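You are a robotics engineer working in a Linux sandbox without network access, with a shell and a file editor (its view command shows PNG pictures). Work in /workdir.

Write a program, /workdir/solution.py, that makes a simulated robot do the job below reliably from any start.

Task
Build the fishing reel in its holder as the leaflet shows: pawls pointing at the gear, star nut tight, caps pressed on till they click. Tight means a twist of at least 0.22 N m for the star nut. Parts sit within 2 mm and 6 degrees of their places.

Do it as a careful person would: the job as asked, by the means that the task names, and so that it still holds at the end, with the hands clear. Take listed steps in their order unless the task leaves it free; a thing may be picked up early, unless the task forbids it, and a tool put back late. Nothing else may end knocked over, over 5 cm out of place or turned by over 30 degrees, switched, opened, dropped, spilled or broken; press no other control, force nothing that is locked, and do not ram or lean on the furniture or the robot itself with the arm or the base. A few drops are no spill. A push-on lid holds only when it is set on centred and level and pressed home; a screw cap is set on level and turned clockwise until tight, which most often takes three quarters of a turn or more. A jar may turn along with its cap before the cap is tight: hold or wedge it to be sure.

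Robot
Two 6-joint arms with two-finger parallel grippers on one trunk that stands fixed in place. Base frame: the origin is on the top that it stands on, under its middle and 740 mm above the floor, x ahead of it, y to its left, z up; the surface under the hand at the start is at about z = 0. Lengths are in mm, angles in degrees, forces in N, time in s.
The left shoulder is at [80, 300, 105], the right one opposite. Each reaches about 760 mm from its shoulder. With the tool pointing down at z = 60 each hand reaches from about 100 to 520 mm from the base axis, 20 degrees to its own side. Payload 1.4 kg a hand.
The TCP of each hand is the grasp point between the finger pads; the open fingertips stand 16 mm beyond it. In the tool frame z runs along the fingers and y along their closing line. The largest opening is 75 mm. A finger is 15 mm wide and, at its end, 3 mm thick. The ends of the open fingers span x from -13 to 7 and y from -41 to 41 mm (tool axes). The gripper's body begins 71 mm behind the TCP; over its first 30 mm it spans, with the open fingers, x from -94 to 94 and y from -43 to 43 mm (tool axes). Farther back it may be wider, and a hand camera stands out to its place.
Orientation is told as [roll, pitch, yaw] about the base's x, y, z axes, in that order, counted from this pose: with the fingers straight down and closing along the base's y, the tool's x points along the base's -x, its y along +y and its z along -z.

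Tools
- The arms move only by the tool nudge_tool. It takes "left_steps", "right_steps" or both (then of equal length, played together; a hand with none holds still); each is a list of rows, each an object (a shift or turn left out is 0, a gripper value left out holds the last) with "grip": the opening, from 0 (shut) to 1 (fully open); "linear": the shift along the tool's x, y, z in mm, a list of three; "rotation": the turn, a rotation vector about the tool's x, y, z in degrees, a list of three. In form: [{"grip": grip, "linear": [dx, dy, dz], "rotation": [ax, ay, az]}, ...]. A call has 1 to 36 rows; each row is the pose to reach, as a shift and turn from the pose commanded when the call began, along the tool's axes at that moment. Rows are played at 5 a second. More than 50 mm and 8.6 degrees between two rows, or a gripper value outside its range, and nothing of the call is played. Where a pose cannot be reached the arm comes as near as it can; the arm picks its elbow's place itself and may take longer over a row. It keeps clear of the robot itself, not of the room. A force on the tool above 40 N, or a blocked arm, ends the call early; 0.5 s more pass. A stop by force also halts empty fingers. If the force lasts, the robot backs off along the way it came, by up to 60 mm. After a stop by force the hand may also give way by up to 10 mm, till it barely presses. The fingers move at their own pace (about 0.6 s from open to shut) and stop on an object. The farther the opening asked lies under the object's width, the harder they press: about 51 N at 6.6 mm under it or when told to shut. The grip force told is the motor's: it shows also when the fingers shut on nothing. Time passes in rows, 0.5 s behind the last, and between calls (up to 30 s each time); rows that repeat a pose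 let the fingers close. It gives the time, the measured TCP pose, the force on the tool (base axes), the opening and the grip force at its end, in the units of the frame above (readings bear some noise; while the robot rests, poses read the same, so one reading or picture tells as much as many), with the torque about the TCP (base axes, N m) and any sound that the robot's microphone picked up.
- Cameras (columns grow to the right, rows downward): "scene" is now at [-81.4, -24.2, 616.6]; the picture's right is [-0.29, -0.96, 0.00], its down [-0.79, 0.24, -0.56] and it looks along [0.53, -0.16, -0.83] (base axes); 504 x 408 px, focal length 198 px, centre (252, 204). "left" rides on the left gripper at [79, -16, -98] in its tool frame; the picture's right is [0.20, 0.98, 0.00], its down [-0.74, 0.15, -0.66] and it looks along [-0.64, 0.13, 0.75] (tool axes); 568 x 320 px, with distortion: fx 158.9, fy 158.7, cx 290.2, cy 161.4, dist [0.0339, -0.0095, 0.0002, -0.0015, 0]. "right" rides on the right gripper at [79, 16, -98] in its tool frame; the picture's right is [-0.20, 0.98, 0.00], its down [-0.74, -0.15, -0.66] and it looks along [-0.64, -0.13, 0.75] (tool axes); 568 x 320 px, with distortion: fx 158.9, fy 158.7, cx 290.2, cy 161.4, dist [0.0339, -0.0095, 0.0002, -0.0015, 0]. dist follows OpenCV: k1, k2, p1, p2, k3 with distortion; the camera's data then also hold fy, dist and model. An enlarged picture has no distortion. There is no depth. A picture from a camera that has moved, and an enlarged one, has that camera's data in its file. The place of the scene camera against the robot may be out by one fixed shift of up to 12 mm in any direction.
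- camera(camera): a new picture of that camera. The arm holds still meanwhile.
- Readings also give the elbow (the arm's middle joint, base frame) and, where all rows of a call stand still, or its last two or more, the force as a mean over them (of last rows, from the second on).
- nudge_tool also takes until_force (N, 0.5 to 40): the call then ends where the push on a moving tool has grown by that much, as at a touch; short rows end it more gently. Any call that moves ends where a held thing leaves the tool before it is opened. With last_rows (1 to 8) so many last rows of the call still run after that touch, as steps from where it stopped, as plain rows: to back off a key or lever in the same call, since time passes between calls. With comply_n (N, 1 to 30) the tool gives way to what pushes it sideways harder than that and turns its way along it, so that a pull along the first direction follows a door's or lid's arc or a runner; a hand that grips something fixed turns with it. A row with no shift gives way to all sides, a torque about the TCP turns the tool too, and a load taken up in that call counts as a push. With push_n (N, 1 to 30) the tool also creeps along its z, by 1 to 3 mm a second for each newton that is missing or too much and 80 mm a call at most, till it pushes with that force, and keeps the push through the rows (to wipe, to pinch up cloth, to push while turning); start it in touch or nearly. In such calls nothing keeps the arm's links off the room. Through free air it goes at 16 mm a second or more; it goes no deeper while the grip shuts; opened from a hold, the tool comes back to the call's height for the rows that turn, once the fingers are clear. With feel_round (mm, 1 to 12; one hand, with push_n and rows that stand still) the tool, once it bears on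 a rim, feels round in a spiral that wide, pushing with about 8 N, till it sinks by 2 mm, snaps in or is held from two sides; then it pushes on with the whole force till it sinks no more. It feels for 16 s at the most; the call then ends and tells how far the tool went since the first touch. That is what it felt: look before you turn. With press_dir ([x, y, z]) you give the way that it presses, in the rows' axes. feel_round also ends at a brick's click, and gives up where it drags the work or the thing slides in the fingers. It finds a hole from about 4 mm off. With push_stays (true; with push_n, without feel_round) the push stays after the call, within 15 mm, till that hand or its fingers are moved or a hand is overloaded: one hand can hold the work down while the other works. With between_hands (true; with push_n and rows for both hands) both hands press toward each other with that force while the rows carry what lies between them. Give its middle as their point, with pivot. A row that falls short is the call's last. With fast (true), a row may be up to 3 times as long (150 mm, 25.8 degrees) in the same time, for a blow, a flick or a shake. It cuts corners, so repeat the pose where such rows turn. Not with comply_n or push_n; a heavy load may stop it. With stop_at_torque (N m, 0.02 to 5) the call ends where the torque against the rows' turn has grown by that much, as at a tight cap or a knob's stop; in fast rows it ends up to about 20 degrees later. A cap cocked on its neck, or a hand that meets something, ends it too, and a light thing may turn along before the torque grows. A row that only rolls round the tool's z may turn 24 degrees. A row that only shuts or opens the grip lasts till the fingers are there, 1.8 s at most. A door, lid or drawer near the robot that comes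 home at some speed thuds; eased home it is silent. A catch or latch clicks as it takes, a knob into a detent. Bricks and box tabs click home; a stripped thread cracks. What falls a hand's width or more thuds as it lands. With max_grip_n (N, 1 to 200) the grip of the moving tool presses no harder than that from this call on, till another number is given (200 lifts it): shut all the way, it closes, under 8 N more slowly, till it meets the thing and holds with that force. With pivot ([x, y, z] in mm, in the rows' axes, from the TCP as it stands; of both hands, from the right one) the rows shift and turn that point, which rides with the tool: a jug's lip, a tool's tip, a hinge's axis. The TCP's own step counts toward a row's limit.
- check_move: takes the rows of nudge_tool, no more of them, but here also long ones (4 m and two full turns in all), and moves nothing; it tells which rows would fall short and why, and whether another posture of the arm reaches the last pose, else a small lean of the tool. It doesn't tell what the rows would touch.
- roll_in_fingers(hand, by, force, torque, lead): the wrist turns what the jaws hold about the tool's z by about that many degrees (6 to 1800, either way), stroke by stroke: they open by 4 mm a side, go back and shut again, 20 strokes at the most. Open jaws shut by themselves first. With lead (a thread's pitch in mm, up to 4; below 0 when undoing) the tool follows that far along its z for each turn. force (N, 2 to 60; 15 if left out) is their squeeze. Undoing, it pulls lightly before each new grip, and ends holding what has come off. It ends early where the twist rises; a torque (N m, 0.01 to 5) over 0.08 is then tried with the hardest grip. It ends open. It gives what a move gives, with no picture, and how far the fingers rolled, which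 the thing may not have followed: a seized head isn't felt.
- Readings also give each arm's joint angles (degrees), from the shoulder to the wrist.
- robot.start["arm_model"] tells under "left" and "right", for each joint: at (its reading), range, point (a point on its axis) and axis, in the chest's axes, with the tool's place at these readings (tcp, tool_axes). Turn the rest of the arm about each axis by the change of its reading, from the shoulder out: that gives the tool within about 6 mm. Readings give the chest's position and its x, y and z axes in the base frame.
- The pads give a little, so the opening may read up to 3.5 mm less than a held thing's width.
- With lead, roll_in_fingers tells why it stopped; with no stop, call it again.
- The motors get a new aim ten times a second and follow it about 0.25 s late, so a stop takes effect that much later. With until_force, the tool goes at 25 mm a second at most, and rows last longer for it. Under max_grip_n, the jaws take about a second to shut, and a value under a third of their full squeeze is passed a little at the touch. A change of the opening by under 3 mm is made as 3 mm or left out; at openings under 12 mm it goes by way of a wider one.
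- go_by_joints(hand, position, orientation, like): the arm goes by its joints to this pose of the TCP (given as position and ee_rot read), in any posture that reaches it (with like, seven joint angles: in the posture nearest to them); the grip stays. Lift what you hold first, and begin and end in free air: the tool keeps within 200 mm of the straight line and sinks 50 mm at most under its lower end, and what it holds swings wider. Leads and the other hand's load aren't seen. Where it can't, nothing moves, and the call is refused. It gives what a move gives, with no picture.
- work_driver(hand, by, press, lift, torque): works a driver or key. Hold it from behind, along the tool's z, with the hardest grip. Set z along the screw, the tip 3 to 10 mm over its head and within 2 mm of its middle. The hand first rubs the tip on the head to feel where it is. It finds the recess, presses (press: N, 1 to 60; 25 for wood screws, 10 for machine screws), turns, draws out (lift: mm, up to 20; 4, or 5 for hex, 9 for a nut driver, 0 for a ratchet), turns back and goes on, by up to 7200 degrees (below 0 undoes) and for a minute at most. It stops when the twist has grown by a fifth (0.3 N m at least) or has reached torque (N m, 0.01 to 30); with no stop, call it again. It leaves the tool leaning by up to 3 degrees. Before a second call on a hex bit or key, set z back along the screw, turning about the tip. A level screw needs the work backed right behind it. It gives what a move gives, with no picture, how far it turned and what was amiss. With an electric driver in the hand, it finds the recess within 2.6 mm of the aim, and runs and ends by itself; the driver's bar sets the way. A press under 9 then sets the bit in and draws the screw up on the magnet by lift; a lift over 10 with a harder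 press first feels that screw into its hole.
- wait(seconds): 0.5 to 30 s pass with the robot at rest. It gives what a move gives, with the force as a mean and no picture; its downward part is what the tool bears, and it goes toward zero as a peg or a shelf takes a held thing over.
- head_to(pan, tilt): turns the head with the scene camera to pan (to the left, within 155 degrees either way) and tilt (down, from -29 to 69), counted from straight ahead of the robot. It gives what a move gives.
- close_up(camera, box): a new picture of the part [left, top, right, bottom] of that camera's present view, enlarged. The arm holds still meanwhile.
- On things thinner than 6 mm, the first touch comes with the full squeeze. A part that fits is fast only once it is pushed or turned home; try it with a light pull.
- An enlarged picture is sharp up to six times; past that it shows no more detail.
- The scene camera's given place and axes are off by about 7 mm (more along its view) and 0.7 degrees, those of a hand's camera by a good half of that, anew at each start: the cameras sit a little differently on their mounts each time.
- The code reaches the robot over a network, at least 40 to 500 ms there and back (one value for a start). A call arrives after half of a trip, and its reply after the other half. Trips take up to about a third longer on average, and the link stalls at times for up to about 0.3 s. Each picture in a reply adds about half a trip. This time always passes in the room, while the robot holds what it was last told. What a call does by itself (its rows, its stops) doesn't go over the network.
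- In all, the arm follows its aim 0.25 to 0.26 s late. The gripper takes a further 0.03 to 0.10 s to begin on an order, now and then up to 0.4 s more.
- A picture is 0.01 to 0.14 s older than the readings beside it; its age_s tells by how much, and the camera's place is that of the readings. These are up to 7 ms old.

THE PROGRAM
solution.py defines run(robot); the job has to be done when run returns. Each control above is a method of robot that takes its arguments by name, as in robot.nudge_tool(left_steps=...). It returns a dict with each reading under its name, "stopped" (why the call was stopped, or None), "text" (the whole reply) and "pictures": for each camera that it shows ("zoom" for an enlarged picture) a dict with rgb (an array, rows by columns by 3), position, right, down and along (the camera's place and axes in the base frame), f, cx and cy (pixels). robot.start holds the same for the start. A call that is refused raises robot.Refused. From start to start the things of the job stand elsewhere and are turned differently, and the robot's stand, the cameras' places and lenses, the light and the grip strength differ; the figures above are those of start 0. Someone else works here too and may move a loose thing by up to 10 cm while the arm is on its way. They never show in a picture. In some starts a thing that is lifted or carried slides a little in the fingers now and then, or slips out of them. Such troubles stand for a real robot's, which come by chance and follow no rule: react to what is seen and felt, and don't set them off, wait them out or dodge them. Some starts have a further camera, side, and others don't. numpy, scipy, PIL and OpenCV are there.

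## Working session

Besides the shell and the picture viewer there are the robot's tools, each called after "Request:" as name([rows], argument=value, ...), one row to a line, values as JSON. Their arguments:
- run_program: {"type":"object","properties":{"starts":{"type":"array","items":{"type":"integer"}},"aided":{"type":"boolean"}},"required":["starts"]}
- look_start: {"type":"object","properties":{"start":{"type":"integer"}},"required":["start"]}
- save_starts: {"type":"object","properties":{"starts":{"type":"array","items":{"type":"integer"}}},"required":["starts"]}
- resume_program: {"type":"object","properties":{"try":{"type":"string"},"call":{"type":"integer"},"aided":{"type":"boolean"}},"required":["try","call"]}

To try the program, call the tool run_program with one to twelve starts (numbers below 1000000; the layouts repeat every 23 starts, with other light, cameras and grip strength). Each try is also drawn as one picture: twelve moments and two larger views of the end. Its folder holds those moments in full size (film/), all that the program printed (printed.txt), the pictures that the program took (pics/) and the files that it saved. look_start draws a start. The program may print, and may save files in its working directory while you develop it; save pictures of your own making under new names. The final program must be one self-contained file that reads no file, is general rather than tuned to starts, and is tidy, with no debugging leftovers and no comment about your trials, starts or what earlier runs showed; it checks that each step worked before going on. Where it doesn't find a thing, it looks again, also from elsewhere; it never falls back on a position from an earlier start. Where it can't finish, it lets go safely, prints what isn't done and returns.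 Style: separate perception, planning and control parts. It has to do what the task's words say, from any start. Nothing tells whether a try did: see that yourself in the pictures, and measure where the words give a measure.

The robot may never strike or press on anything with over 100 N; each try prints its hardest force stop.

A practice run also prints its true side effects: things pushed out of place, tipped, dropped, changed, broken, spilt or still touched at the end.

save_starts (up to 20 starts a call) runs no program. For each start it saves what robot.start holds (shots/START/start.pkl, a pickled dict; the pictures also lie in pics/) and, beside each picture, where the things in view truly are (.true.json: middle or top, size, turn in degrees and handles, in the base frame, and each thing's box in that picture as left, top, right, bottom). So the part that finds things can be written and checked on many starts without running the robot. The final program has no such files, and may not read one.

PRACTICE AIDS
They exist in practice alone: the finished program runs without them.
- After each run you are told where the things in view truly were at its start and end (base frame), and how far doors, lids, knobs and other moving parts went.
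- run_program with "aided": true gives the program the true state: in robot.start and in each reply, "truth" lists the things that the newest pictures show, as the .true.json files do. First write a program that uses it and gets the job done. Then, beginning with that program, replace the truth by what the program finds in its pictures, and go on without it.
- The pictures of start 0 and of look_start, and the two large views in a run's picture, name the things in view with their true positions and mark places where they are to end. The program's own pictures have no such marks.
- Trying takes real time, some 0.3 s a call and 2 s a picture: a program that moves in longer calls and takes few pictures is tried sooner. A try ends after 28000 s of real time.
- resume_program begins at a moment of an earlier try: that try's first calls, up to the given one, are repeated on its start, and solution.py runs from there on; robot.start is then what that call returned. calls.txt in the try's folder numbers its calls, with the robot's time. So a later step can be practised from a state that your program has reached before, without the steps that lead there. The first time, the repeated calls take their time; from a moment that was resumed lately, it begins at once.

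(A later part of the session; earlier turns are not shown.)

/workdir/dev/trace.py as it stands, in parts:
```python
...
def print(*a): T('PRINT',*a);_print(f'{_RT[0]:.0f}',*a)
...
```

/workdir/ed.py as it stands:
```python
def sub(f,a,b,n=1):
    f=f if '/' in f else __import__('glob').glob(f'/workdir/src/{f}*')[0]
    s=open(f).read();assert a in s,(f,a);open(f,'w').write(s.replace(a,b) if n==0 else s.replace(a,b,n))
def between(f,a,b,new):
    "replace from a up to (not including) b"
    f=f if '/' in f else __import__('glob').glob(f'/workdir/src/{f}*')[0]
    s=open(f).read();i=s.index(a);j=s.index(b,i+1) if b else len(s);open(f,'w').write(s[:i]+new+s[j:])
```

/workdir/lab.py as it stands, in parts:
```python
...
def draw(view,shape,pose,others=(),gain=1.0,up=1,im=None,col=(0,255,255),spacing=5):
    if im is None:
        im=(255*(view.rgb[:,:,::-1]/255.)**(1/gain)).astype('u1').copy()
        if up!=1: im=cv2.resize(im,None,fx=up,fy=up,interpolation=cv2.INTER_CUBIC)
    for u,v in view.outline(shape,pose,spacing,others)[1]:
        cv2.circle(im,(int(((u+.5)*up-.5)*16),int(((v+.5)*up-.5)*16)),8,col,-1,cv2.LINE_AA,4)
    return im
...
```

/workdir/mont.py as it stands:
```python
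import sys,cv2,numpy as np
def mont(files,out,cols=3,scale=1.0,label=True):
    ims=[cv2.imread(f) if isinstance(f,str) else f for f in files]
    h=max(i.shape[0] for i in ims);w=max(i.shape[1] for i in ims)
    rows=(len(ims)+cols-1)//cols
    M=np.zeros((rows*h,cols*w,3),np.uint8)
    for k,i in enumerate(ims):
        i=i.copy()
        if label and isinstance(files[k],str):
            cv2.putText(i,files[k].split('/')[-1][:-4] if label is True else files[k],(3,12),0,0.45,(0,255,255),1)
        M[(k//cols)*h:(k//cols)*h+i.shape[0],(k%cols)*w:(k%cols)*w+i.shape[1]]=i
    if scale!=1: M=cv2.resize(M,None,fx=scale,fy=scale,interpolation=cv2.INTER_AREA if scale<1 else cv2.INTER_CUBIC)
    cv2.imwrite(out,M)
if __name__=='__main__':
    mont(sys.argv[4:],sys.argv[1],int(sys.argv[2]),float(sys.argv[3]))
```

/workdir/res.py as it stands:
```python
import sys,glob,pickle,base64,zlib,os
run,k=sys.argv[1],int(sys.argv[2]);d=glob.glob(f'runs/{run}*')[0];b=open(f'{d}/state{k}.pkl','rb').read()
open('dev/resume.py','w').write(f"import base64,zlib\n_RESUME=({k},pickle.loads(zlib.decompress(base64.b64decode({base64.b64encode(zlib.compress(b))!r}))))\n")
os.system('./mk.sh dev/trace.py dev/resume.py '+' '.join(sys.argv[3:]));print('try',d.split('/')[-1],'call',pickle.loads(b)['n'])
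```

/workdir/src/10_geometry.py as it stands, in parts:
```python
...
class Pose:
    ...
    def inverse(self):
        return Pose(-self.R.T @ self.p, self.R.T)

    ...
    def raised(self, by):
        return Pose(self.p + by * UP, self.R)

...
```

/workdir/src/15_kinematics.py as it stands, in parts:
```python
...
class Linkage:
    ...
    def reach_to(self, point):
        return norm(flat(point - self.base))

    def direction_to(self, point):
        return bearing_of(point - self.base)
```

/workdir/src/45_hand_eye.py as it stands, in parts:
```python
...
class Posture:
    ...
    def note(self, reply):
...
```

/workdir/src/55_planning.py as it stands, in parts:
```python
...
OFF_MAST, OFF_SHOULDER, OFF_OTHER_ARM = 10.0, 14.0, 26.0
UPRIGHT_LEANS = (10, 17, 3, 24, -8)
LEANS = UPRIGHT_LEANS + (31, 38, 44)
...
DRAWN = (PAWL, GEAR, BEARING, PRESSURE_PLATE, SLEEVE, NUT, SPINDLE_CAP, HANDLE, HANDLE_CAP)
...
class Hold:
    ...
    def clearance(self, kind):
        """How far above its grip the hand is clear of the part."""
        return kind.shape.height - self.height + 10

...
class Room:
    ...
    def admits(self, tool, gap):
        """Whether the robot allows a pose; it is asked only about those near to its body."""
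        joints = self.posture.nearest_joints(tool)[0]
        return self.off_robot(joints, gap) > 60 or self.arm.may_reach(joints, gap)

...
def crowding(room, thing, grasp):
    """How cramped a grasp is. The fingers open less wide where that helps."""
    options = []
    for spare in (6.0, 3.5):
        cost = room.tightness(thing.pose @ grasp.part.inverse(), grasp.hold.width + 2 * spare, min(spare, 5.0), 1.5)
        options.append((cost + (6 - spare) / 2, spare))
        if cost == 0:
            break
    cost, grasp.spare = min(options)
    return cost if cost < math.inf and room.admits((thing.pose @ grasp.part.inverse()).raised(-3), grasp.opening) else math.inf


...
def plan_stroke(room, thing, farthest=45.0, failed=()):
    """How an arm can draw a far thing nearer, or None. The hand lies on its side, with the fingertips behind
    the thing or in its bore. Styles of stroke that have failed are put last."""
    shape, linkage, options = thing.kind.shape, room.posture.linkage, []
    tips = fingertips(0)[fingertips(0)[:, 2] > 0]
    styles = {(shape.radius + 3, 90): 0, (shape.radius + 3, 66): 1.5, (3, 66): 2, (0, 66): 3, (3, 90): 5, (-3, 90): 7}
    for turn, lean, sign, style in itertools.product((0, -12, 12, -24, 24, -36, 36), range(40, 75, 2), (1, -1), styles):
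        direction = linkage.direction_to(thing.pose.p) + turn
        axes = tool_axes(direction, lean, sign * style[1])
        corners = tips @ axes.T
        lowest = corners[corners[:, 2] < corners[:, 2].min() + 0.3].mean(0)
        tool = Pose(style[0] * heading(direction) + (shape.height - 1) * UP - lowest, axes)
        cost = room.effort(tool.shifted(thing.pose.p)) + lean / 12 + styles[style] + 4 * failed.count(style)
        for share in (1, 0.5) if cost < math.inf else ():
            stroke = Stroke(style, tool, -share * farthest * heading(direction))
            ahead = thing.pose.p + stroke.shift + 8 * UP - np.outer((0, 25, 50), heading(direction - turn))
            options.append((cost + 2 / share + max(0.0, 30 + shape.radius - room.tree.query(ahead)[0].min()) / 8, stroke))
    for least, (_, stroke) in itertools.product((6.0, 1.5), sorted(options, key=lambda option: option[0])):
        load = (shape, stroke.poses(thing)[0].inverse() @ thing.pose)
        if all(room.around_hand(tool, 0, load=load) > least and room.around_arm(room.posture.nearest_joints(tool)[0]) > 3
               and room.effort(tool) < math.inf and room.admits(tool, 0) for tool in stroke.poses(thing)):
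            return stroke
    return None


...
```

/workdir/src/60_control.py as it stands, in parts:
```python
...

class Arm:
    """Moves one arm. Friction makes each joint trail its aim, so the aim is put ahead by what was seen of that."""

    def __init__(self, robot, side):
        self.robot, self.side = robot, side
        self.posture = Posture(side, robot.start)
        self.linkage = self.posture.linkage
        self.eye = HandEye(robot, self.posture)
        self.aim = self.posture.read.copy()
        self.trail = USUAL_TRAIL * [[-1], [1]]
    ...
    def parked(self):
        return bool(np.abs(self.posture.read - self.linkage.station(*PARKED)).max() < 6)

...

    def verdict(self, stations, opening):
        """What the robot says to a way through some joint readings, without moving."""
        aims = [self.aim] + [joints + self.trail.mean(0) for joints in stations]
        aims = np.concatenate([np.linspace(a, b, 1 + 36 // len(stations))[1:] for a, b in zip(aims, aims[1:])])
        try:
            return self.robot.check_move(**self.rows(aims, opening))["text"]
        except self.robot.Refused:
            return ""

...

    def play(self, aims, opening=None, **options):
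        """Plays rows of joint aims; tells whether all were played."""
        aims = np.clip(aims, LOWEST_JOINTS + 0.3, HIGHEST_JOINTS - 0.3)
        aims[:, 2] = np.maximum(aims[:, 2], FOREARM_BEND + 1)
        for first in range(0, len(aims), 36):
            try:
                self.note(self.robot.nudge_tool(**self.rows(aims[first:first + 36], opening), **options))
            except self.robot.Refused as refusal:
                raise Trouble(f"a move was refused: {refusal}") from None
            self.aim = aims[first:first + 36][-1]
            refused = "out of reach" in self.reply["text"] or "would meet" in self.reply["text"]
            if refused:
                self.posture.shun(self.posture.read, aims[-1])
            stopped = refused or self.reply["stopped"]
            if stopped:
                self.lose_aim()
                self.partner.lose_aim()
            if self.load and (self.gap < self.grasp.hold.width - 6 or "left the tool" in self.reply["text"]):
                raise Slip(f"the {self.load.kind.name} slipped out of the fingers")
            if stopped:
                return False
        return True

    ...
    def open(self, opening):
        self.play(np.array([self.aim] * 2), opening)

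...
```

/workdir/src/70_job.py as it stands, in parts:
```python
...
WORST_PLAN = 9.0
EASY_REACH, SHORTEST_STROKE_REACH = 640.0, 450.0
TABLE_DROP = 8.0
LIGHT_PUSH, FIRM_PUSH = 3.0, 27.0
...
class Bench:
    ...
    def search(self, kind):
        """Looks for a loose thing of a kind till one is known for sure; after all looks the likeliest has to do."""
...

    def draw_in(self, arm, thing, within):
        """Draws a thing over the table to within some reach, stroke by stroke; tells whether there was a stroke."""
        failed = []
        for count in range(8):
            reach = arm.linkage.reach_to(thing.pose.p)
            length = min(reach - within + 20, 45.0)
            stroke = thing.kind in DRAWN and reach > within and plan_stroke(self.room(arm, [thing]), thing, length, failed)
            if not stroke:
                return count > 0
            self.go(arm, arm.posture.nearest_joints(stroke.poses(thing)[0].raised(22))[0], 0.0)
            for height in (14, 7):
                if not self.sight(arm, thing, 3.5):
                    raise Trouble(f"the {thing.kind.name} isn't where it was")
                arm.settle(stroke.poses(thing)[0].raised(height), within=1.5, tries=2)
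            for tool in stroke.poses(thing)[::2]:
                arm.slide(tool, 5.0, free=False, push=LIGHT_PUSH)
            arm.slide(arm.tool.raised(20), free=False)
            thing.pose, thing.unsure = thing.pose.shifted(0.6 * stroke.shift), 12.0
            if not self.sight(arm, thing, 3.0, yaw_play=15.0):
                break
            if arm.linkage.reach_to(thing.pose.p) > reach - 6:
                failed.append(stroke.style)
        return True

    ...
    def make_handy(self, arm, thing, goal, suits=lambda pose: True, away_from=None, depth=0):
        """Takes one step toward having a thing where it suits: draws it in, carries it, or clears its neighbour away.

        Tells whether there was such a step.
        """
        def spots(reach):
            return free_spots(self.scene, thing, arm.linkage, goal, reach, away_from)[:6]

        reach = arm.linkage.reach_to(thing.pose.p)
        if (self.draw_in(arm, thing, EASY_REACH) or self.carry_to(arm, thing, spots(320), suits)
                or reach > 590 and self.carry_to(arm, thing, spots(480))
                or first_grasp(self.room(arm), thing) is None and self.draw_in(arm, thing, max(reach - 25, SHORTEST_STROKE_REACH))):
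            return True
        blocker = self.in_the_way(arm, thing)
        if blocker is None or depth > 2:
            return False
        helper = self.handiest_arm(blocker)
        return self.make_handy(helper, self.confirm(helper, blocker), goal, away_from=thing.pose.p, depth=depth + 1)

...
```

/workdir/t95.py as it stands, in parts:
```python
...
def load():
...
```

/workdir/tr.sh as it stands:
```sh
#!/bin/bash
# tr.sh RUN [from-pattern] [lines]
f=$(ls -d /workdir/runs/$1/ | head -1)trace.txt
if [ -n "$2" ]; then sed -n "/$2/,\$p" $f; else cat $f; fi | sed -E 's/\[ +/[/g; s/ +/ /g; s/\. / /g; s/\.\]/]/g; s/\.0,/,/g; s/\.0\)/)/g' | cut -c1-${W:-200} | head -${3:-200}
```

```bash
cd /workdir && python3 - <<'E'
import pickle,re,collections
D=pickle.load(open('runs/035_start53/grid.pkl','rb'))
def c(t):
    if t.startswith('every'): return '+'
    if not t: return '?'
    rows=re.search(r'short: row ([\d, ]+)',t)[1].split(',')
    w='b' if 'body' in t else 'o' if 'other arm' in t else 's' if 'meet' in t else 'j'
    return w.upper() if 'no clear' in t else w
G=collections.defaultdict(dict)
for k,s,way,lean,e,off,ti,res in D: G[k,s].setdefault(way,{})[lean]=f"{''.join(map(c,res)):4s}{off:4.0f}{'!' if e>99 or ti>99 else ' '}"
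for k,g in G.items():
    print(k,(44,31,17,3,-8,-16,-24,-32))
    for w,r in g.items(): print(f'{w:5d}',' |'.join(r.get(l,' '*9) for l in (44,31,17,3,-8,-16,-24,-32)))
print([r[-1][0] for r in D[:3]])
E
```

```text
('spindle cap', 'left') (44, 31, 17, 3, -8, -16, -24, -32)
 -120           |          |          |          |B     19  |B     17  |B      1  |B    -15!
 -105           |          |B      6  |B     14  |B     14  |B     14  |B     -2  |B    -17!
  -90           |B     16  |B     14  |B      8  |B     11  |B     11  |B     -6  |B    -22!
  -75 B     21  |B     10  |B      5  |O      0  |          |          |          |         
  -60 B     25  |B      6  |B    -11  |O    -16! |          |          |          |         
  -45 B     30  |B      6  |B    -20! |O    -38! |          |          |          |         
  -30 +B++  36  |B      9  |B    -17! |          |          |          |          |         
  -15 B     43  |B     17  |B     -8  |          |          |          |          |         
    0 B     38  |B     11  |B    -15! |          |          |          |          |         
   15 B     27! |B      8  |B    -20! |          |          |          |          |         
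   30 B     21  |B      4  |B    -15! |          |          |          |          |         
   45 B     18  |B      7  |B     -0  |B     -1  |          |          |          |         
   60 B     16  |B     14  |B     12  |B      9  |          |          |          |         
   75 B     14  |B     18  |B     14  |B     17  |          |          |          |         
   90           |B      6  |B      9  |B     15  |B     20  |B     26  |B     26  |B     28 
  105           |          |B      1  |B     16  |B     14  |B     15  |B     21  |B     30 
  120           |          |          |B     -7  |B     -2  |B      6  |B     16  |+B++  29 
('spindle cap', 'right') (44, 31, 17, 3, -8, -16, -24, -32)
 -120           |          |          |B    -16! |B    -16! |B    -15! |B    -14! |B    -13!
 -105           |          |B     -4  |B     -5  |B     -4  |B     -3  |B     -0  |B      1 
  -90           |          |B     -0  |B      1  |B      4  |B      5  |B      8  |B     12 
  -75           |B     -4  |B     -3  |B      0  |B      5  |B     10  |B     17  |+BB+  25 
  -60 B    -15! |B    -16! |B    -13! |B     -0  |B     11  |B     20  |+BB+  29  |+BB+  32 
  -45 B    -29! |B    -33! |B    -17! |B      5  |+BB+  16  |++B+  18  |++B+  21  |++++  23 
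  -30 B    -35! |B    -34! |B    -12! |++++  -9  |++++  -2  |++++   3  |++++   8  |++++  12 
  -15 B    -38! |B    -32! |B    -32! |B    -32! |++++ -22! |++++ -13! |++++  -3  |++++   4 
    0           |B    -52! |B    -52! |B    -56! |B    -35! |B    -21! |++++ -10  |++++  -1 
   15 B    -51! |B    -57! |B    -56! |B    -53! |B    -40! |B    -27! |+BB+ -15! |++++  -5 
   30 B    -35! |B    -34! |B    -31! |B    -37! |B    -33! |B    -26! |+BB+ -16! |B     -8 
   45 B    -29! |B    -33! |B    -17! |B    -13! |B    -14! |B    -12  |B    -10  |B    -20!
   60 B    -10  |B    -16! |B    -13! |B     -0  |B      7  |B      5  |B      3  |B    -11 
   75           |B     -4  |B     -2  |B      0  |B      5  |B     10  |B     16  |B     12 
   90           |          |B     -1  |B      1  |B      4  |B      5  |B      8  |B     12 
  105           |          |B     -2  |B     -5  |B     -3  |B      0  |B     -0  |B      1 
  120           |          |          |B    -15! |B    -17! |B    -14! |B     -9  |B    -10 
('sleeve', 'left') (44, 31, 17, 3, -8, -16, -24, -32)
 -120           |          |          |          |          |B    -27! |B    -40! |B    -54!
 -105           |          |          |          |B    -24! |B    -35! |B    -49! |B    -63!
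  -75 B    -16! |B    -18! |          |          |          |          |          |         
  -60 B     -3  |B     -6  |B    -12  |          |          |          |          |         
  -45 B     -2  |B     -4  |B     -9  |          |          |          |          |         
  -30 B     -2  |B    -11  |B    -13! |          |          |          |          |         
  -15 B      1  |B    -17! |B    -27! |          |          |          |          |         
    0 B      6  |B    -18! |B    -39! |          |          |          |          |         
   15 B     -2  |B    -14! |B    -41! |          |          |          |          |         
   30 B    -14! |B    -10  |B    -35! |          |          |          |          |         
   45 B    -20! |B     -8  |B    -31! |          |          |          |          |         
   60 B    -24! |B    -14! |B    -38! |          |          |          |          |         
   75 B    -33! |B    -21! |          |          |          |          |          |         
  105           |          |          |          |B    -14! |B    -13! |B    -11  |B    -11 
  120           |          |          |          |B     -2  |B     -3  |B     -2  |B      0 
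('sleeve', 'right') (44, 31, 17, 3, -8, -16, -24, -32)
 -120           |          |          |B    -36! |B    -35! |B    -34! |B    -33! |B    -30!
 -105           |          |B    -25! |B    -27! |B    -25! |B    -23! |B    -21! |B    -18!
  -90           |          |B    -23! |B    -21! |B    -17! |B    -15! |B    -12  |B     -6!
  -75           |          |B    -25! |B    -21! |B    -16! |B    -10  |B     -2  |B      6 
  -60           |          |B    -34! |B    -22! |B    -10  |B     -0  |B      9  |B     13 
  -45           |          |B    -39! |B    -16! |B      0  |B      1  |B      3  |B      6 
  -30           |          |B    -31! |B    -15! |B    -17! |B    -13! |B     -9  |B    -18!
  -15           |B    -47! |B    -37! |B    -37! |B    -35! |B    -29! |B    -21! |B    -12!
    0           |B    -56! |B    -54! |B    -53! |B    -55! |B    -40! |B    -28! |bBBb -18!
   15 B    -51! |B    -52! |B    -52! |B    -55! |B    -50! |B    -47! |B    -35! |B    -24!
   30 B    -53! |B    -46! |B    -35! |B    -42! |B    -46! |B    -44! |B    -35! |B    -25!
   45           |B    -50! |B    -39! |B    -20! |B    -26! |          |          |         
   60           |B    -30! |B    -34! |B    -22! |          |          |          |         
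   75           |B    -25! |B    -23! |B    -21! |          |          |          |         
   90           |          |B    -24! |B    -21! |          |          |          |         
  105           |          |B    -24! |B    -27! |          |          |          |         
  120           |          |          |B    -36! |          |          |          |         
["left hand would fall short: row 32, 33, 34, 35, 36 (row 32: the arm would meet the robot's body; short by 7.0 mm and 1.0 degrees; no clear posture reaches the last pose from here)", "left hand would fall short: row 32, 33, 34, 35, 36 (row 32: the arm would meet the robot's body; short by 7.0 mm and 1.0 degrees; no clear posture reaches the last pose from here)", "left hand would fall short: row 32, 33, 34, 35, 36 (row 32: the arm would meet the robot's body; short by 6.0 mm and 0.0 degrees; no clear posture reaches the last pose from here)"]
```

```bash
cd /workdir && cat src/00_head.py && cat mock.py | head -120 && cat ed.py mk_all.sh
```

```text
"""Builds the fishing reel in its holder, in the order that the leaflet shows.

Parts of this file: geometry, the shapes of the things, perception, planning, control, and the job.
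Lengths are in mm and angles in degrees.
"""
import contextlib
import copy
import functools
import itertools
import math

import cv2
import numpy as np
from scipy import ndimage
from scipy.spatial import cKDTree

"""planning-only mock: python3 mock.py LAYOUT[:seed] ...  (seed>0: shove parts about)"""
import lab
from lab import *
import re,ast,traceback
G=lab.__dict__;LOG=[];ST={}
def log(*a): LOG.append(' '.join(str(x) for x in a))
def world(s,seed):
    runs=[r for r in sorted(glob.glob('runs/0[2-9][0-9]_start*/state0.pkl')) if int(r.split('start')[1].split('/')[0])%23==s]
    run=runs[-1].split('/')[1];b=load_state(run,0);T={}
    for t in truth(s): T[t['name'],tuple(t['centre'])]=t['yaw']
    ST['boxes']=[c for n,c in T if 'box' in n];sc=b.scene;keep=[t for t in sc.things if t.state==STANDING];rng=np.random.default_rng(seed*100+s)
    for kind in {x.kind:0 for x in SEATS}:
        have=[t for t in sc.all_of(kind) if t.merit>.42];tc=[c for (n,c) in T if KINDS.get(n) is kind]
        if len(tc)>=kind.count: have=[t for t in have if any(norm(flat(t.pose.p-c))<25 for c in tc)]
        have=have[:kind.count]
        for (n,c),y in T.items():
            if KINDS.get(n) is kind and len(have)<kind.count and all(norm(flat(t.pose.p-c))>40 for t in have): have.append(Thing(kind,Pose(flat(c)+(15*UP if kind is WASHER else 0),rot_z(y))))
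        while len(have)<kind.count:
            p=np.array([rng.uniform(150,600),rng.uniform(-600,600),0])
            if all(norm(flat(t.pose.p-p))>t.kind.shape.radius+45 for t in sc.things+have) and sc.bare[cell_of(p)]: have.append(Thing(kind,Pose(p,rot_z(rng.uniform(0,360)))))
        keep+=have
    for t in keep: t.merits={t.kind:1.}
    sc.things=keep
    for t in keep:
        if seed and t.state==LOOSE and t.kind is not WASHER and rng.random()<.4:
            for _ in range(20):
                p=t.pose.p+rng.uniform(30,100)*heading(rng.uniform(0,360));pose=Pose(p,rot_z(rng.uniform(0,360)));pts=pose(t.kind.shape.corners)
                if all(o.kind.shape.distances(o.pose.inverse()(pts)).min()>15 and norm(flat(o.pose.p-p))>40 for o in keep if o is not t) and sc.bare[cell_of(pts)].mean()>.8 and norm(p)>90+t.kind.shape.radius and min(a.linkage.reach_to(p) for a in b.arms)>110+t.kind.shape.radius and min(a.linkage.reach_to(p) for a in b.arms)<700: t.pose=pose;break
    sc.map_clutter()
    for a in b.arms:
        a.posture.errors=np.zeros(9);a.posture.read=a.linkage.station(*PARKED);a.aim=a.posture.read.copy()
    return b
def follow(s,path,opening=None,free=False,push=0.,**k):
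    b=ST['b'];ST['t']+=.2*len(path)+.8
    if opening is not None: s.posture.gap=opening
    o=s.partner;room=Room(b.scene,s,o.linkage.bulk(o.posture.read)) if len(path)>6 else None
    if room:
        sh,s.posture.shunned=s.posture.shunned,[];d=min(room.off_robot(q) for q in path);s.posture.shunned=sh
        if d<-4: log('  NEAR-ROBOT',round(d),s.tool.p.round())
    q=np.array(path[-1]);s.posture.read=s.aim=q
    if s.load: s.load.pose=s.tool@s.grasp.part
    return True
Arm.follow=follow
osl=Arm.slide
def slide(s,tool,*a,**k):
    r=osl(s,tool,*a,**k)
    if norm(s.tool.p-tool.p)>1.5: log('  SHORT',round(norm(s.tool.p-tool.p)),tool.p.round(),traceback.extract_stack()[-2].name)
    return r
Arm.slide=slide
Arm.relax=lambda s:None
def _gap(s,q):
    L=s.linkage;p=L.tool(q)(hand_points(L.sign,30))*[1,L.sign,1]
    return min(c.distances(p).min() for y in(300,-300) for c in (Capsule((62,y-75,15),(62,y+75,15),33),Capsule((60,y,0),(60,y,105),62)))
def _mr(s,q,o): ST['ask']=ST.get('ask',0)+1;return _gap(s,q)>0
Arm.may_reach=_mr;Arm.may_pass=lambda s,st,o:True
def _open(s,g): s.posture.gap=g
Arm.open=_open
def _close(s,f): s.posture.gap=ST['w']
Arm.close=_close
Arm.touch_down=lambda s,tool,beyond=8.:(s.slide(tool.raised(-3) if s.load else tool),True)[1]
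def _press(s,tool,f,beyond=3.):
    if s.load and s.load.kind is NUT: ST['turn']=0;return
    s.slide(tool);s.clicks+=1
Arm.press=_press
osw=Arm.swing
def swing(s,tool,about,angle,push=0.,**k):
    r=osw(s,tool,about,angle,push,**k)
    if s.load: ST['turn']-=angle;ST['sw']+=1
    return r
Arm.swing=swing
Arm.twist=property(lambda s:.5 if ST['turn']>2150 else .05)
Bench.sight=lambda s,arm,t,*a,**k:True
Bench.check_load=lambda *a,**k:None
def sight_seat(s,arm,seat):
    h=s.scene.one(HOLDER)
    if not len(arm.eye.camera.pixels(arm.tool@arm.eye.mount,[h.middle])): log('  holder middle out of sight',seat.kind.name)
Builder.sight_seat=sight_seat
def lr(s,sc,p,r):
    m=np.linalg.norm(CELLS-p,axis=2)<r+50
    for c in ST['boxes']: m&=np.linalg.norm(CELLS-flat(c),axis=2)>60
    sc.bare|=m;sc.map_clutter();return sc.near(p,r)
HandEye.look_round=lr
def seated(s,kind,place,rise,others): return Fit(place,1.,100)
HandEye.seated=seated
op=Bench.pick
def pick(s,arm,t,g):
    ST['w']=g.hold.width;log(' pick',arm.side[0],t.kind.name,t.pose.p[:2].round(),'r',int(arm.linkage.reach_to(t.pose.p)),'lean',g.lean);ST['picks']+=1;ST['lean']=g.lean;return op(s,arm,t,g)
Bench.pick=pick
osd=Bench.set_down
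def sd(s,arm,p,*a): log(' set_down',p.p[:2].round(),arm.load.kind.name);ST['sd'].append(arm.load.kind.name[:5]);return osd(s,arm,p,*a)
Bench.set_down=sd
oi=Builder.insert
def ins(s,arm,seat):
    if arm.grasp.lean>24: ST['hi'].append(f'{seat.kind.name}{arm.grasp.lean}')
    oi(s,arm,seat);t=s.fitted[seat]
    if seat.kind is not NUT:
        for a in (arm,):
            if plan_press(s.room(a,[t]),seat.kind,Pose(s.seat_pose(seat).p,t.pose.R),max(seat.rise-seat.kind.shape.height,seat.drop)+8) is None: log('  NO-PRESS',seat.kind.name)
Builder.insert=ins
og=Builder.grip_nut
def gn(s,arm,*a): ST['w']=38;ST['grips']+=1;return og(s,arm,*a)
Builder.grip_nut=gn
ops=G['plan_stroke']
def ps(room,t,*a):
    r=ops(room,t,*a);log(' stroke',t.kind.name,int(room.posture.linkage.reach_to(t.pose.p)),bool(r));return r
G['plan_stroke']=ps
G['print']=lambda *a:log('  PRINT',*a)
if __name__=='__main__':
  for arg in sys.argv[1:]:
    s,seed=(list(map(int,arg.split(':')))+[0])[:2];LOG.clear();b=world(s,seed);ST.update(b=b,t=0,picks=0,sd=[],hi=[],turn=0,sw=0,grips=0);t0=time.time();res='OK'
    try:
        b.find_holder()
        for seat in STEPS: log('==',seat.kind.name);b.fit(seat)
    except (Stuck,Trouble) as e: res=f'FAIL {e}'
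    except Exception: res='CRASH '+traceback.format_exc()[-700:]
    b.finish();open(f'v/mock{arg}.txt','w').write('\n'.join(LOG)+'\n')
    import collections
    odd=collections.Counter(re.sub(r'-?\d+\.?','',l).replace('[','').replace(']','').strip()[:60] for l in LOG if l.startswith('  '))
    sys.stdout.write(f"{arg} {res} holder r {[int(a.linkage.reach_to(b.scene.one(HOLDER).pose.p)) for a in b.arms]} grips {ST['grips']} down {' '.join(ST['sd'])} hi {ST['hi']} {dict(odd) or ''} cpu {time.time()-t0:.0f}\n");sys.stdout.flush()
def sub(f,a,b,n=1):
    f=f if '/' in f else __import__('glob').glob(f'/workdir/src/{f}*')[0]
    s=open(f).read();assert a in s,(f,a);open(f,'w').write(s.replace(a,b) if n==0 else s.replace(a,b,n))
def between(f,a,b,new):
    "replace from a up to (not including) b"
    f=f if '/' in f else __import__('glob').glob(f'/workdir/src/{f}*')[0]
    s=open(f).read();i=s.index(a);j=s.index(b,i+1) if b else len(s);open(f,'w').write(s[:i]+new+s[j:])
#!/bin/bash
export OMP_NUM_THREADS=1 OPENBLAS_NUM_THREADS=1
echo "$@" | tr ' ' '\n' | xargs -P2 -n1 python3 mock.py > v/mock_all.txt 2>&1
```

```bash
cd /workdir && cat runs/0[23]*/trace.txt | grep -a "TEXT" | cut -c8- | sed 's/[-0-9.]\+/N/g; s/\(N, \)\+N/N/g' | sort | uniq -c | sort -rn | cut -c1-260 | head -30
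```

```text
    738   TEXT stops so far: N, the hardest at N N
     58   TEXT heard: snap
     38   TEXT right hand out of reach, approached as far as the arm can: row N (row N: the arm would meet the robot's body; short by N mm and N degrees)
     35   TEXT left hand out of reach, approached as far as the arm can: row N (row N: the arm would meet the robot's body; short by N mm and N degrees)
     20   TEXT heard: thud
     13   TEXT right hand out of reach, approached as far as the arm can: row N (row N: the arm would meet the other arm; short by N mm and N degrees)
     12   TEXT stopped in row N (right hand): the held thing left the tool; the commanded pose is now the measured one
      9   TEXT left hand out of reach, approached as far as the arm can: row N (row N: the arm would meet the other arm; short by N mm and N degrees)
      3   TEXT stopped in row N (left hand): the held thing left the tool; the commanded pose is now the measured one
      2   TEXT stopped in row N (left hand): the force on the tool passed its limit at N N (the readings are from after the stop); the commanded pose is now the measured one
      1   TEXT the left forearm leant on something, up to N N
      1   TEXT stopped in row N (right hand): the torque grew by the amount asked; the commanded pose is now the measured one
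      1   TEXT stopped in row N (left hand): the arm was blocked (arm near the robot's body); the commanded pose is now the measured one
      1   TEXT left hand out of reach, approached as far as the arm can: row N (row N: joint N at its end (N is at the shoulder); short by N mm and N degrees)
```

```bash
cd /workdir && python3 - <<'E'
from ed import *
sub('00','import math\n','import math\nimport re\n')
sub('60','''class Arm:
    """Moves one arm.''','''def falls_short(text, count):
    """Whether a reply tells that the last of so many rows isn't reached, or that more than two aren't."""
    listed = re.search(r"(?:fall short|as far as the arm can): row (\\d[\\d, ]*)", text)
    rows = [int(row) for row in listed[1].split(",")] if listed else []
    return count in rows or len(rows) > 2


class Arm:
    """Moves one arm.''')
between('60','    def verdict(','    def play(','''    def objection(self, stations, opening):
        """What the robot has against a way through some joint readings, if anything; nothing moves."""
        aims = [self.aim] + [joints + self.trail.mean(0) for joints in stations]
        aims = np.concatenate([np.linspace(a, b, 1 + 35 // len(stations))[1:] for a, b in zip(aims, aims[1:])] + [aims[-1:]])
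        try:
            text = self.robot.check_move(**self.rows(aims, opening))["text"]
        except self.robot.Refused:
            return ""
        return text if falls_short(text, len(aims)) else ""

    def may_pass(self, stations, opening):
        return not stations or "would meet" not in self.objection(stations, opening)

    def may_reach(self, joints, opening):
        """Whether the robot lets the arm stand like this, once the other arm is parked."""
        key = (*np.round(joints / 2), self.partner.parked)
        if key not in self.answers:
            text = self.objection([joints], opening)
            self.answers[key] = "no clear posture" not in text or "other arm" in text and not self.partner.parked
        return self.answers[key]

''')
sub('60','''        for first in range(0, len(aims), 36):
            try:
                self.note(self.robot.nudge_tool(**self.rows(aims[first:first + 36], opening), **options))''','''        for batch in np.split(aims, range(36, len(aims), 36)):
            try:
                self.note(self.robot.nudge_tool(**self.rows(batch, opening), **options))''')
sub('60','''            self.aim = aims[first:first + 36][-1]
            refused = "out of reach" in self.reply["text"] or "would meet" in self.reply["text"]
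''','''            self.aim = batch[-1]
            refused = falls_short(self.reply["text"], len(batch))
''')
sub('55','''    return cost if cost < math.inf and room.admits((thing.pose @ grasp.part.inverse()).raised(-3), grasp.opening) else math.inf
''','''    tools = ((thing.pose @ grasp.part.inverse()).raised(height) for height in (-3, grasp.hold.clearance(thing.kind)))
    return cost if cost < math.inf and all(room.admits(tool, grasp.opening) for tool in tools) else math.inf
''')
sub('55','''    """How an arm can draw a far thing nearer, or None. The hand lies on its side, with the fingertips behind
    the thing or in its bore. Styles of stroke that have failed are put last."""''','''    """How an arm can draw a far thing nearer, or one at its foot away from there; or None. The hand lies on its side,
    with the fingertips behind the thing or in its bore. Styles of stroke that have failed are put last."""''')
sub('55','''        direction = linkage.direction_to(thing.pose.p) + turn
        axes''','''        direction = linkage.direction_to(thing.pose.p) + turn + 180 * (linkage.reach_to(thing.pose.p) < CRAMPED_REACH)
        axes''')
sub('55','''UPRIGHT_LEANS = (10''','''CRAMPED_REACH, SHORTEST_STROKE_REACH, EASY_REACH = 200.0, 450.0, 640.0
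UPRIGHT_LEANS = (10''')
sub('70','EASY_REACH, SHORTEST_STROKE_REACH = 640.0, 450.0\n','')
between('70','    def draw_in(','            if not stroke:','''    def draw(self, arm, thing, least, most):
        """Draws a thing over the table, stroke by stroke, till its reach is within bounds; tells if there was a stroke."""
        def beyond():
            return max(least - arm.linkage.reach_to(thing.pose.p), arm.linkage.reach_to(thing.pose.p) - most)

        failed = []
        for count in range(8):
            left, room = beyond(), self.room(arm, [thing])
            stroke = thing.kind in DRAWN and left > 0 and plan_stroke(room, thing, min(left + 20, 45.0), failed)
''')
sub('70','if arm.linkage.reach_to(thing.pose.p) > reach - 6:','if beyond() > left - 6:')
sub('70','''        if (self.draw_in(arm, thing, EASY_REACH) or''','''        bounds = min(reach + 25, CRAMPED_REACH), max(reach - 25, SHORTEST_STROKE_REACH)
        if (self.draw(arm, thing, 0.0, EASY_REACH) or''')
sub('70','self.draw_in(arm, thing, max(reach - 25, SHORTEST_STROKE_REACH))','self.draw(arm, thing, *bounds)')
E
grep -n "draw_in\|verdict" src/*.py dev/*.py mock.py lab.py; python3 res.py 032_start59 9
```

```text
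3117 solution.py
try 032_start59 call 532
```

Request:
resume_program(try="032_start59", call=532, aided=true)

```text
start 59: the program ran to its end; ended at 1701 s after 801 calls; force stops 0; side effects: none; picture: runs/036_start59/film.png
truly, at the start (base frame, mm): reel back plate middle [480.0, 312.0, 49.0], turned 85.0 degrees; check pawl middle [375.0, 457.0, 5.0], turned -159.0 degrees; check pawl middle [559.0, 425.0, 5.0], turned 122.0 degrees; ratchet gear middle [562.0, 525.0, 5.0], turned 127.0 degrees; ball bearing middle [291.0, 416.0, 4.0], turned 134.0 degrees; line spool middle [234.0, 265.0, 29.0], turned 137.0 degrees; ball bearing middle [414.0, 491.0, 4.0], turned -98.0 degrees; cork washer middle [308.0, -49.0, 17.0], turned -155.0 degrees; pressure plate middle [295.0, 49.0, 4.0], turned -174.0 degrees; reel handle middle [365.0, -83.0, 13.0], turned -167.0 degrees; line guard middle [355.0, 524.0, 21.0], turned 110.0 degrees; handle cap middle [602.0, 114.0, 7.0], turned -92.0 degrees; handle cap middle [556.0, 131.0, 7.0], turned -97.0 degrees; reel grease box middle [325.0, -396.0, 30.0], turned -137.0 degrees; washer rest middle [308.0, -49.0, 8.0], turned -155.0 degrees; leaflet middle [601.0, -83.0, 133.0], turned -135.0 degrees
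truly, at the end (base frame, mm): reel back plate middle [361.0, 164.0, 67.0], turned -136.0 degrees; ratchet gear middle [358.0, 167.0, 29.0], turned 60.0 degrees; line spool middle [358.0, 167.0, 64.0], turned 49.0 degrees; cork washer middle [358.0, 167.0, 73.0], turned -142.0 degrees; pressure plate middle [358.0, 167.0, 79.0], turned -167.0 degrees; reel handle middle [384.0, 198.0, 72.0], turned -58.0 degrees; reel handle middle [331.0, 136.0, 72.0], turned 2.0 degrees; line guard middle [310.0, 216.0, 44.0], turned 44.0 degrees; handle cap middle [331.0, 136.0, 92.0], turned -103.0 degrees; handle cap middle [384.0, 198.0, 92.0], turned -63.0 degrees; leaflet middle [-171.0, -833.0, 133.0], turned -135.0 degrees; reel grease box middle [325.0, -396.0, 30.0], turned -137.0 degrees; lantern hood middle [-361.0, -544.0, 18.0], turned -135.0 degrees
```

```bash
cd /workdir && W=190 ./tr.sh 036_start59 "FIT 9" 70 | grep -v "TEXT stops\|TRUTH0"
```

```text
 719.7 ==== FIT 9 sleeve call 536 cpu 0
 719.7 plan sleeve None
 719.7 travel left [[260, 209, 138], [35, -172, 115]]
 731.2 TRUTH spacer sleeve (7, -219, 6) 41.00
 731.2 follow #1 sleeve FAIL 0.67 144 tool [0 0 0] [0 0 0] thing [0 0] 0.00
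 731.2 round #2 ['sleeve 0.66 [-7.5 -227.4]'] err [-0 -0.2 -0.1 1.5 -1.6 2.7 1.3 2.7 -0.5]
 731.2 travel left [[13, 592, 214]]
 742.7 plan sleeve None
 742.7 DRAG sleeve r 99 ('lean', 40, 'q', array([131, 9, 132, 76, 13, -76]), 'style', (13.000000000000002, 90), 'len', 45)
 742.7 travel right [[-61, -177, 206], [-6, -231, 46]]
 763.1 follow #3 sleeve ok 0.63 297 tool [-6.3 -4.7 0.7] [0 -0.1 -0.5] thing [3.1 2.8] -0.00
 764.9 slide [9.8 7.8 -8.5] miss [0.9 -1.8 0.8] 0.50 F [-0.5 -0.8 0.7] tip z 19.23
 766.0 slide [-0.9 1.7 -0.7] miss [1 -0.9 0.3] 0.50 F [0.8 -1.3 -0.3] tip z 18.81
 766.0 follow #4 sleeve ok 0.51 282 tool [-0.2 -0.4 -0.3] [0 -0.1 -0.1] thing [0.1 0.2] 0.00
 767.4 slide [-0.6 1.4 -7 ] miss [0 0.2 0.6] 0.10 F [-1.5 -1.1 0.9] tip z 12.14
 767.4 TRUTH spacer sleeve (8, -221, 9) 41.00 tilt 18
 768.9 slide [-0.1 -0.2 -7.6] miss [0.2 -1.5 -0 ] 0.40 F [0.1 -0.7 3.3] tip z 4.47 push 3.00
 768.9 TRUTH spacer sleeve (-6, -182, 6) 45.00
 772.0 slide [-14.8 44 0.1] miss [0.6 -2.9 1.4] 0.80 F [1.2 -1.9 2.7] tip z 5.82 push 3.00
 772.0 TRUTH spacer sleeve (-7, -180, 6) 44.00
 773.6 slide [0 0 20] miss [-0.5 1.4 -1.2] 0.50 F [-0.5 -0.5 -0.7] tip z 24.69
 773.6 follow #5 sleeve ok 0.58 235 tool [0.1 -0.5 -0.2] [-0 -0.2 -0.1] thing [-5.1 12.6] 0.30
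 773.6 plan sleeve ('left', 3.1, 24)
 773.6 travel right [[-54, -169, 206], [10, -609, 216]]
 789.2 travel left [[45, 134, 204], [11, -168, 135], [11, -168, 81]]
 803.5 follow #6 sleeve ok 0.75 175 tool [3.5 -0 -4.5] [0.3 -0.5 0.1] thing [-2.3 0.5] 0.00
 803.5 round #7 ['sleeve 0.66 [-20.4 -185.8]'] err [0.1 -0 -0.1 1.7 -1.2 2.8 2.6 1.8 -3.7]
 803.5 plan sleeve ('left', 4.4, 24)
 803.5 PICK left sleeve [-20.4 -185.8 0 ] r 492 way -20 lean 24 spare 6.00
 803.5 travel left [[-17, -181, 39]]
 807.9 follow #8 sleeve ok 0.64 325 tool [-1.2 0.7 -3.6] [0.3 0.1 -0.1] thing [0.5 -1.7] -0.00
 809.4 slide [1.1 -2.3 3.4] miss [-0.1 1.7 -1.7] 0.40 F [0.4 2.3 -0.3] tip z 20.23
 810.4 slide [0.1 -1.6 -4.3] miss [-0.7 -0.8 3.8] 0.40 F [0.7 -0.2 1.7] tip z 19.68
 810.4 follow #9 sleeve ok 0.65 333 tool [-0.8 -1.1 -0.5] [-0.1 0 0 ] thing [0.2 0.3] -0.00
 811.9 slide [1.6 2.2 -3.3] miss [0.7 0.6 -2.6] 0.20 F [0.8 -2.1 -0.1] tip z 13.40
 813.3 slide [-0.7 -0.6 -9.4] miss [-0.7 -0.4 3 ] 0.10 F [0.3 -0.1 0.9] tip z 6.96
 815.0 slide [0.7 0.4 -9.5] miss [1.2 -0.8 7.5] 0.20 F [-0.1 0.4 6.9] tip z 4.97
 815.0 felt 4.97
 816.3 TRUTH spacer sleeve (-6, -181, 6) 45.00
 817.8 closed 18.20 58.90
 817.8 TRUTH spacer sleeve (-6, -181, 18) 45.00
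 819.3 slide [0 0 12] miss [0.6 -0.7 0.7] 0.10 F [-0.2 1.5 -0.9] load z 12.72
 819.3 held #10 sleeve 0.62 gap 18.20 d [1.5 0.1 -0.3] [0.1 -1.6 0.4] wide 0.63
 819.3 travel left [[-17, -188, 134], [34, 130, 193], [356, 165, 149]]
 819.3 TRUTH spacer sleeve (311, 129, 157) 124.00 tilt 1
 829.5 TRUTH spacer sleeve (358, 168, 148) 134.00 tilt 1
 831.0 held #11 sleeve 0.54 gap 18.20 d [-0.2 -0 0 ] [-0 -0.1 -0 ] wide 0.55
 831.0 follow #12 holder FAIL 0.52 196 tool [0 0 0] [0 0 0] thing [0 0] 0.00
 831.0 follow #13 holder ok ASTRAY 0.74 189 tool [-1.8 2.5 11.6] [-0.2 -0.1 -0.1] thing [0 -0] 0.10
 831.0 follow #14 back plate ok 0.57 279 tool [-0.4 0.1 0.3] [-0 -0.1 0 ] thing [-0.4 0.4] -0.60
 831.0 follow #15 back plate ok 0.70 200 tool [-0.1 0.1 -0.1] [-0 -0.1 -0 ] thing [0.4 -0.3] 0.10
 831.0 TRUTH spacer sleeve (361, 167, 127) 134.00 tilt 1
 834.0 slide [1.5 -1.9 -19.6] miss [0.4 -0.3 -1.5] 0.20 F [0.1 0.2 -0.2] load z 121.55
 834.0 held #16 sleeve 0.53 gap 18.20 d [0.1 0 0 ] [0 -0.1 0 ] wide 0.53
 834.0 follow #17 holder ok 0.70 239 tool [0.9 1 0.2] [0.1 0 0.1] thing [-0.1 -0.2] -0.20
 834.0 follow #18 back plate ok 0.57 318 tool [-0 0.2 -0 ] [-0.1 -0.1 -0 ] thing [-0.5 -0.1] 0.10
 834.0 follow #19 back plate ok 0.49 556 tool [-0.1 0.1 -0.1] [-0 -0 -0.1] thing [0.4 -0.4] 0.40
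 834.0 TRUTH spacer sleeve (359, 166, 123) 135.00 tilt 1
 836.1 slide [-1.3 -1.4 -3.1] miss [-0 0.2 0.1] 0.10 F [1.6 0.1 0.5] load z 118.56
 836.1 held #20 sleeve 0.51 gap 18.20 d [-0 -0 0] [0 -0 -0] wide 0.52
 836.1 follow #21 holder ok 0.71 254 tool [-0 0.2 -0.2] [0.1 0.1 0 ] thing [0 -0.1] -0.00
 836.1 follow #22 back plate ok 0.58 316 tool [0 -0 -0] [-0 -0 0] thing [-0.4 0.4] -0.40
 836.1 follow #23 back plate ok 0.43 620 tool [-0 0.1 -0.1] [-0 -0 -0.1] thing [0.4 -0.5] 0.50
 836.1 TRUTH spacer sleeve (358, 166, 124) 135.00
 838.2 slide [0 -0.5 -0.2] miss [-0.6 -0.1 1.2] 0.30 F [1.8 -0.8 0.5] load z 119.16
 838.2 TRUTH spacer sleeve (359, 165, 123) 135.00 tilt 1
 839.3 slide [0.6 0.1 -1.2] miss [0.6 0.2 -0.7] 0.20 F [-1.7 0.9 -1.5] load z 117.29
 840.4 slide [-0.7 -0.2 0.7] miss [0.6 -0.2 0.1] 0.10 F [-0.1 -0.5 -0.7] load z 118.08
 840.4 TRUTH spacer sleeve (359, 165, 125) 135.00
```

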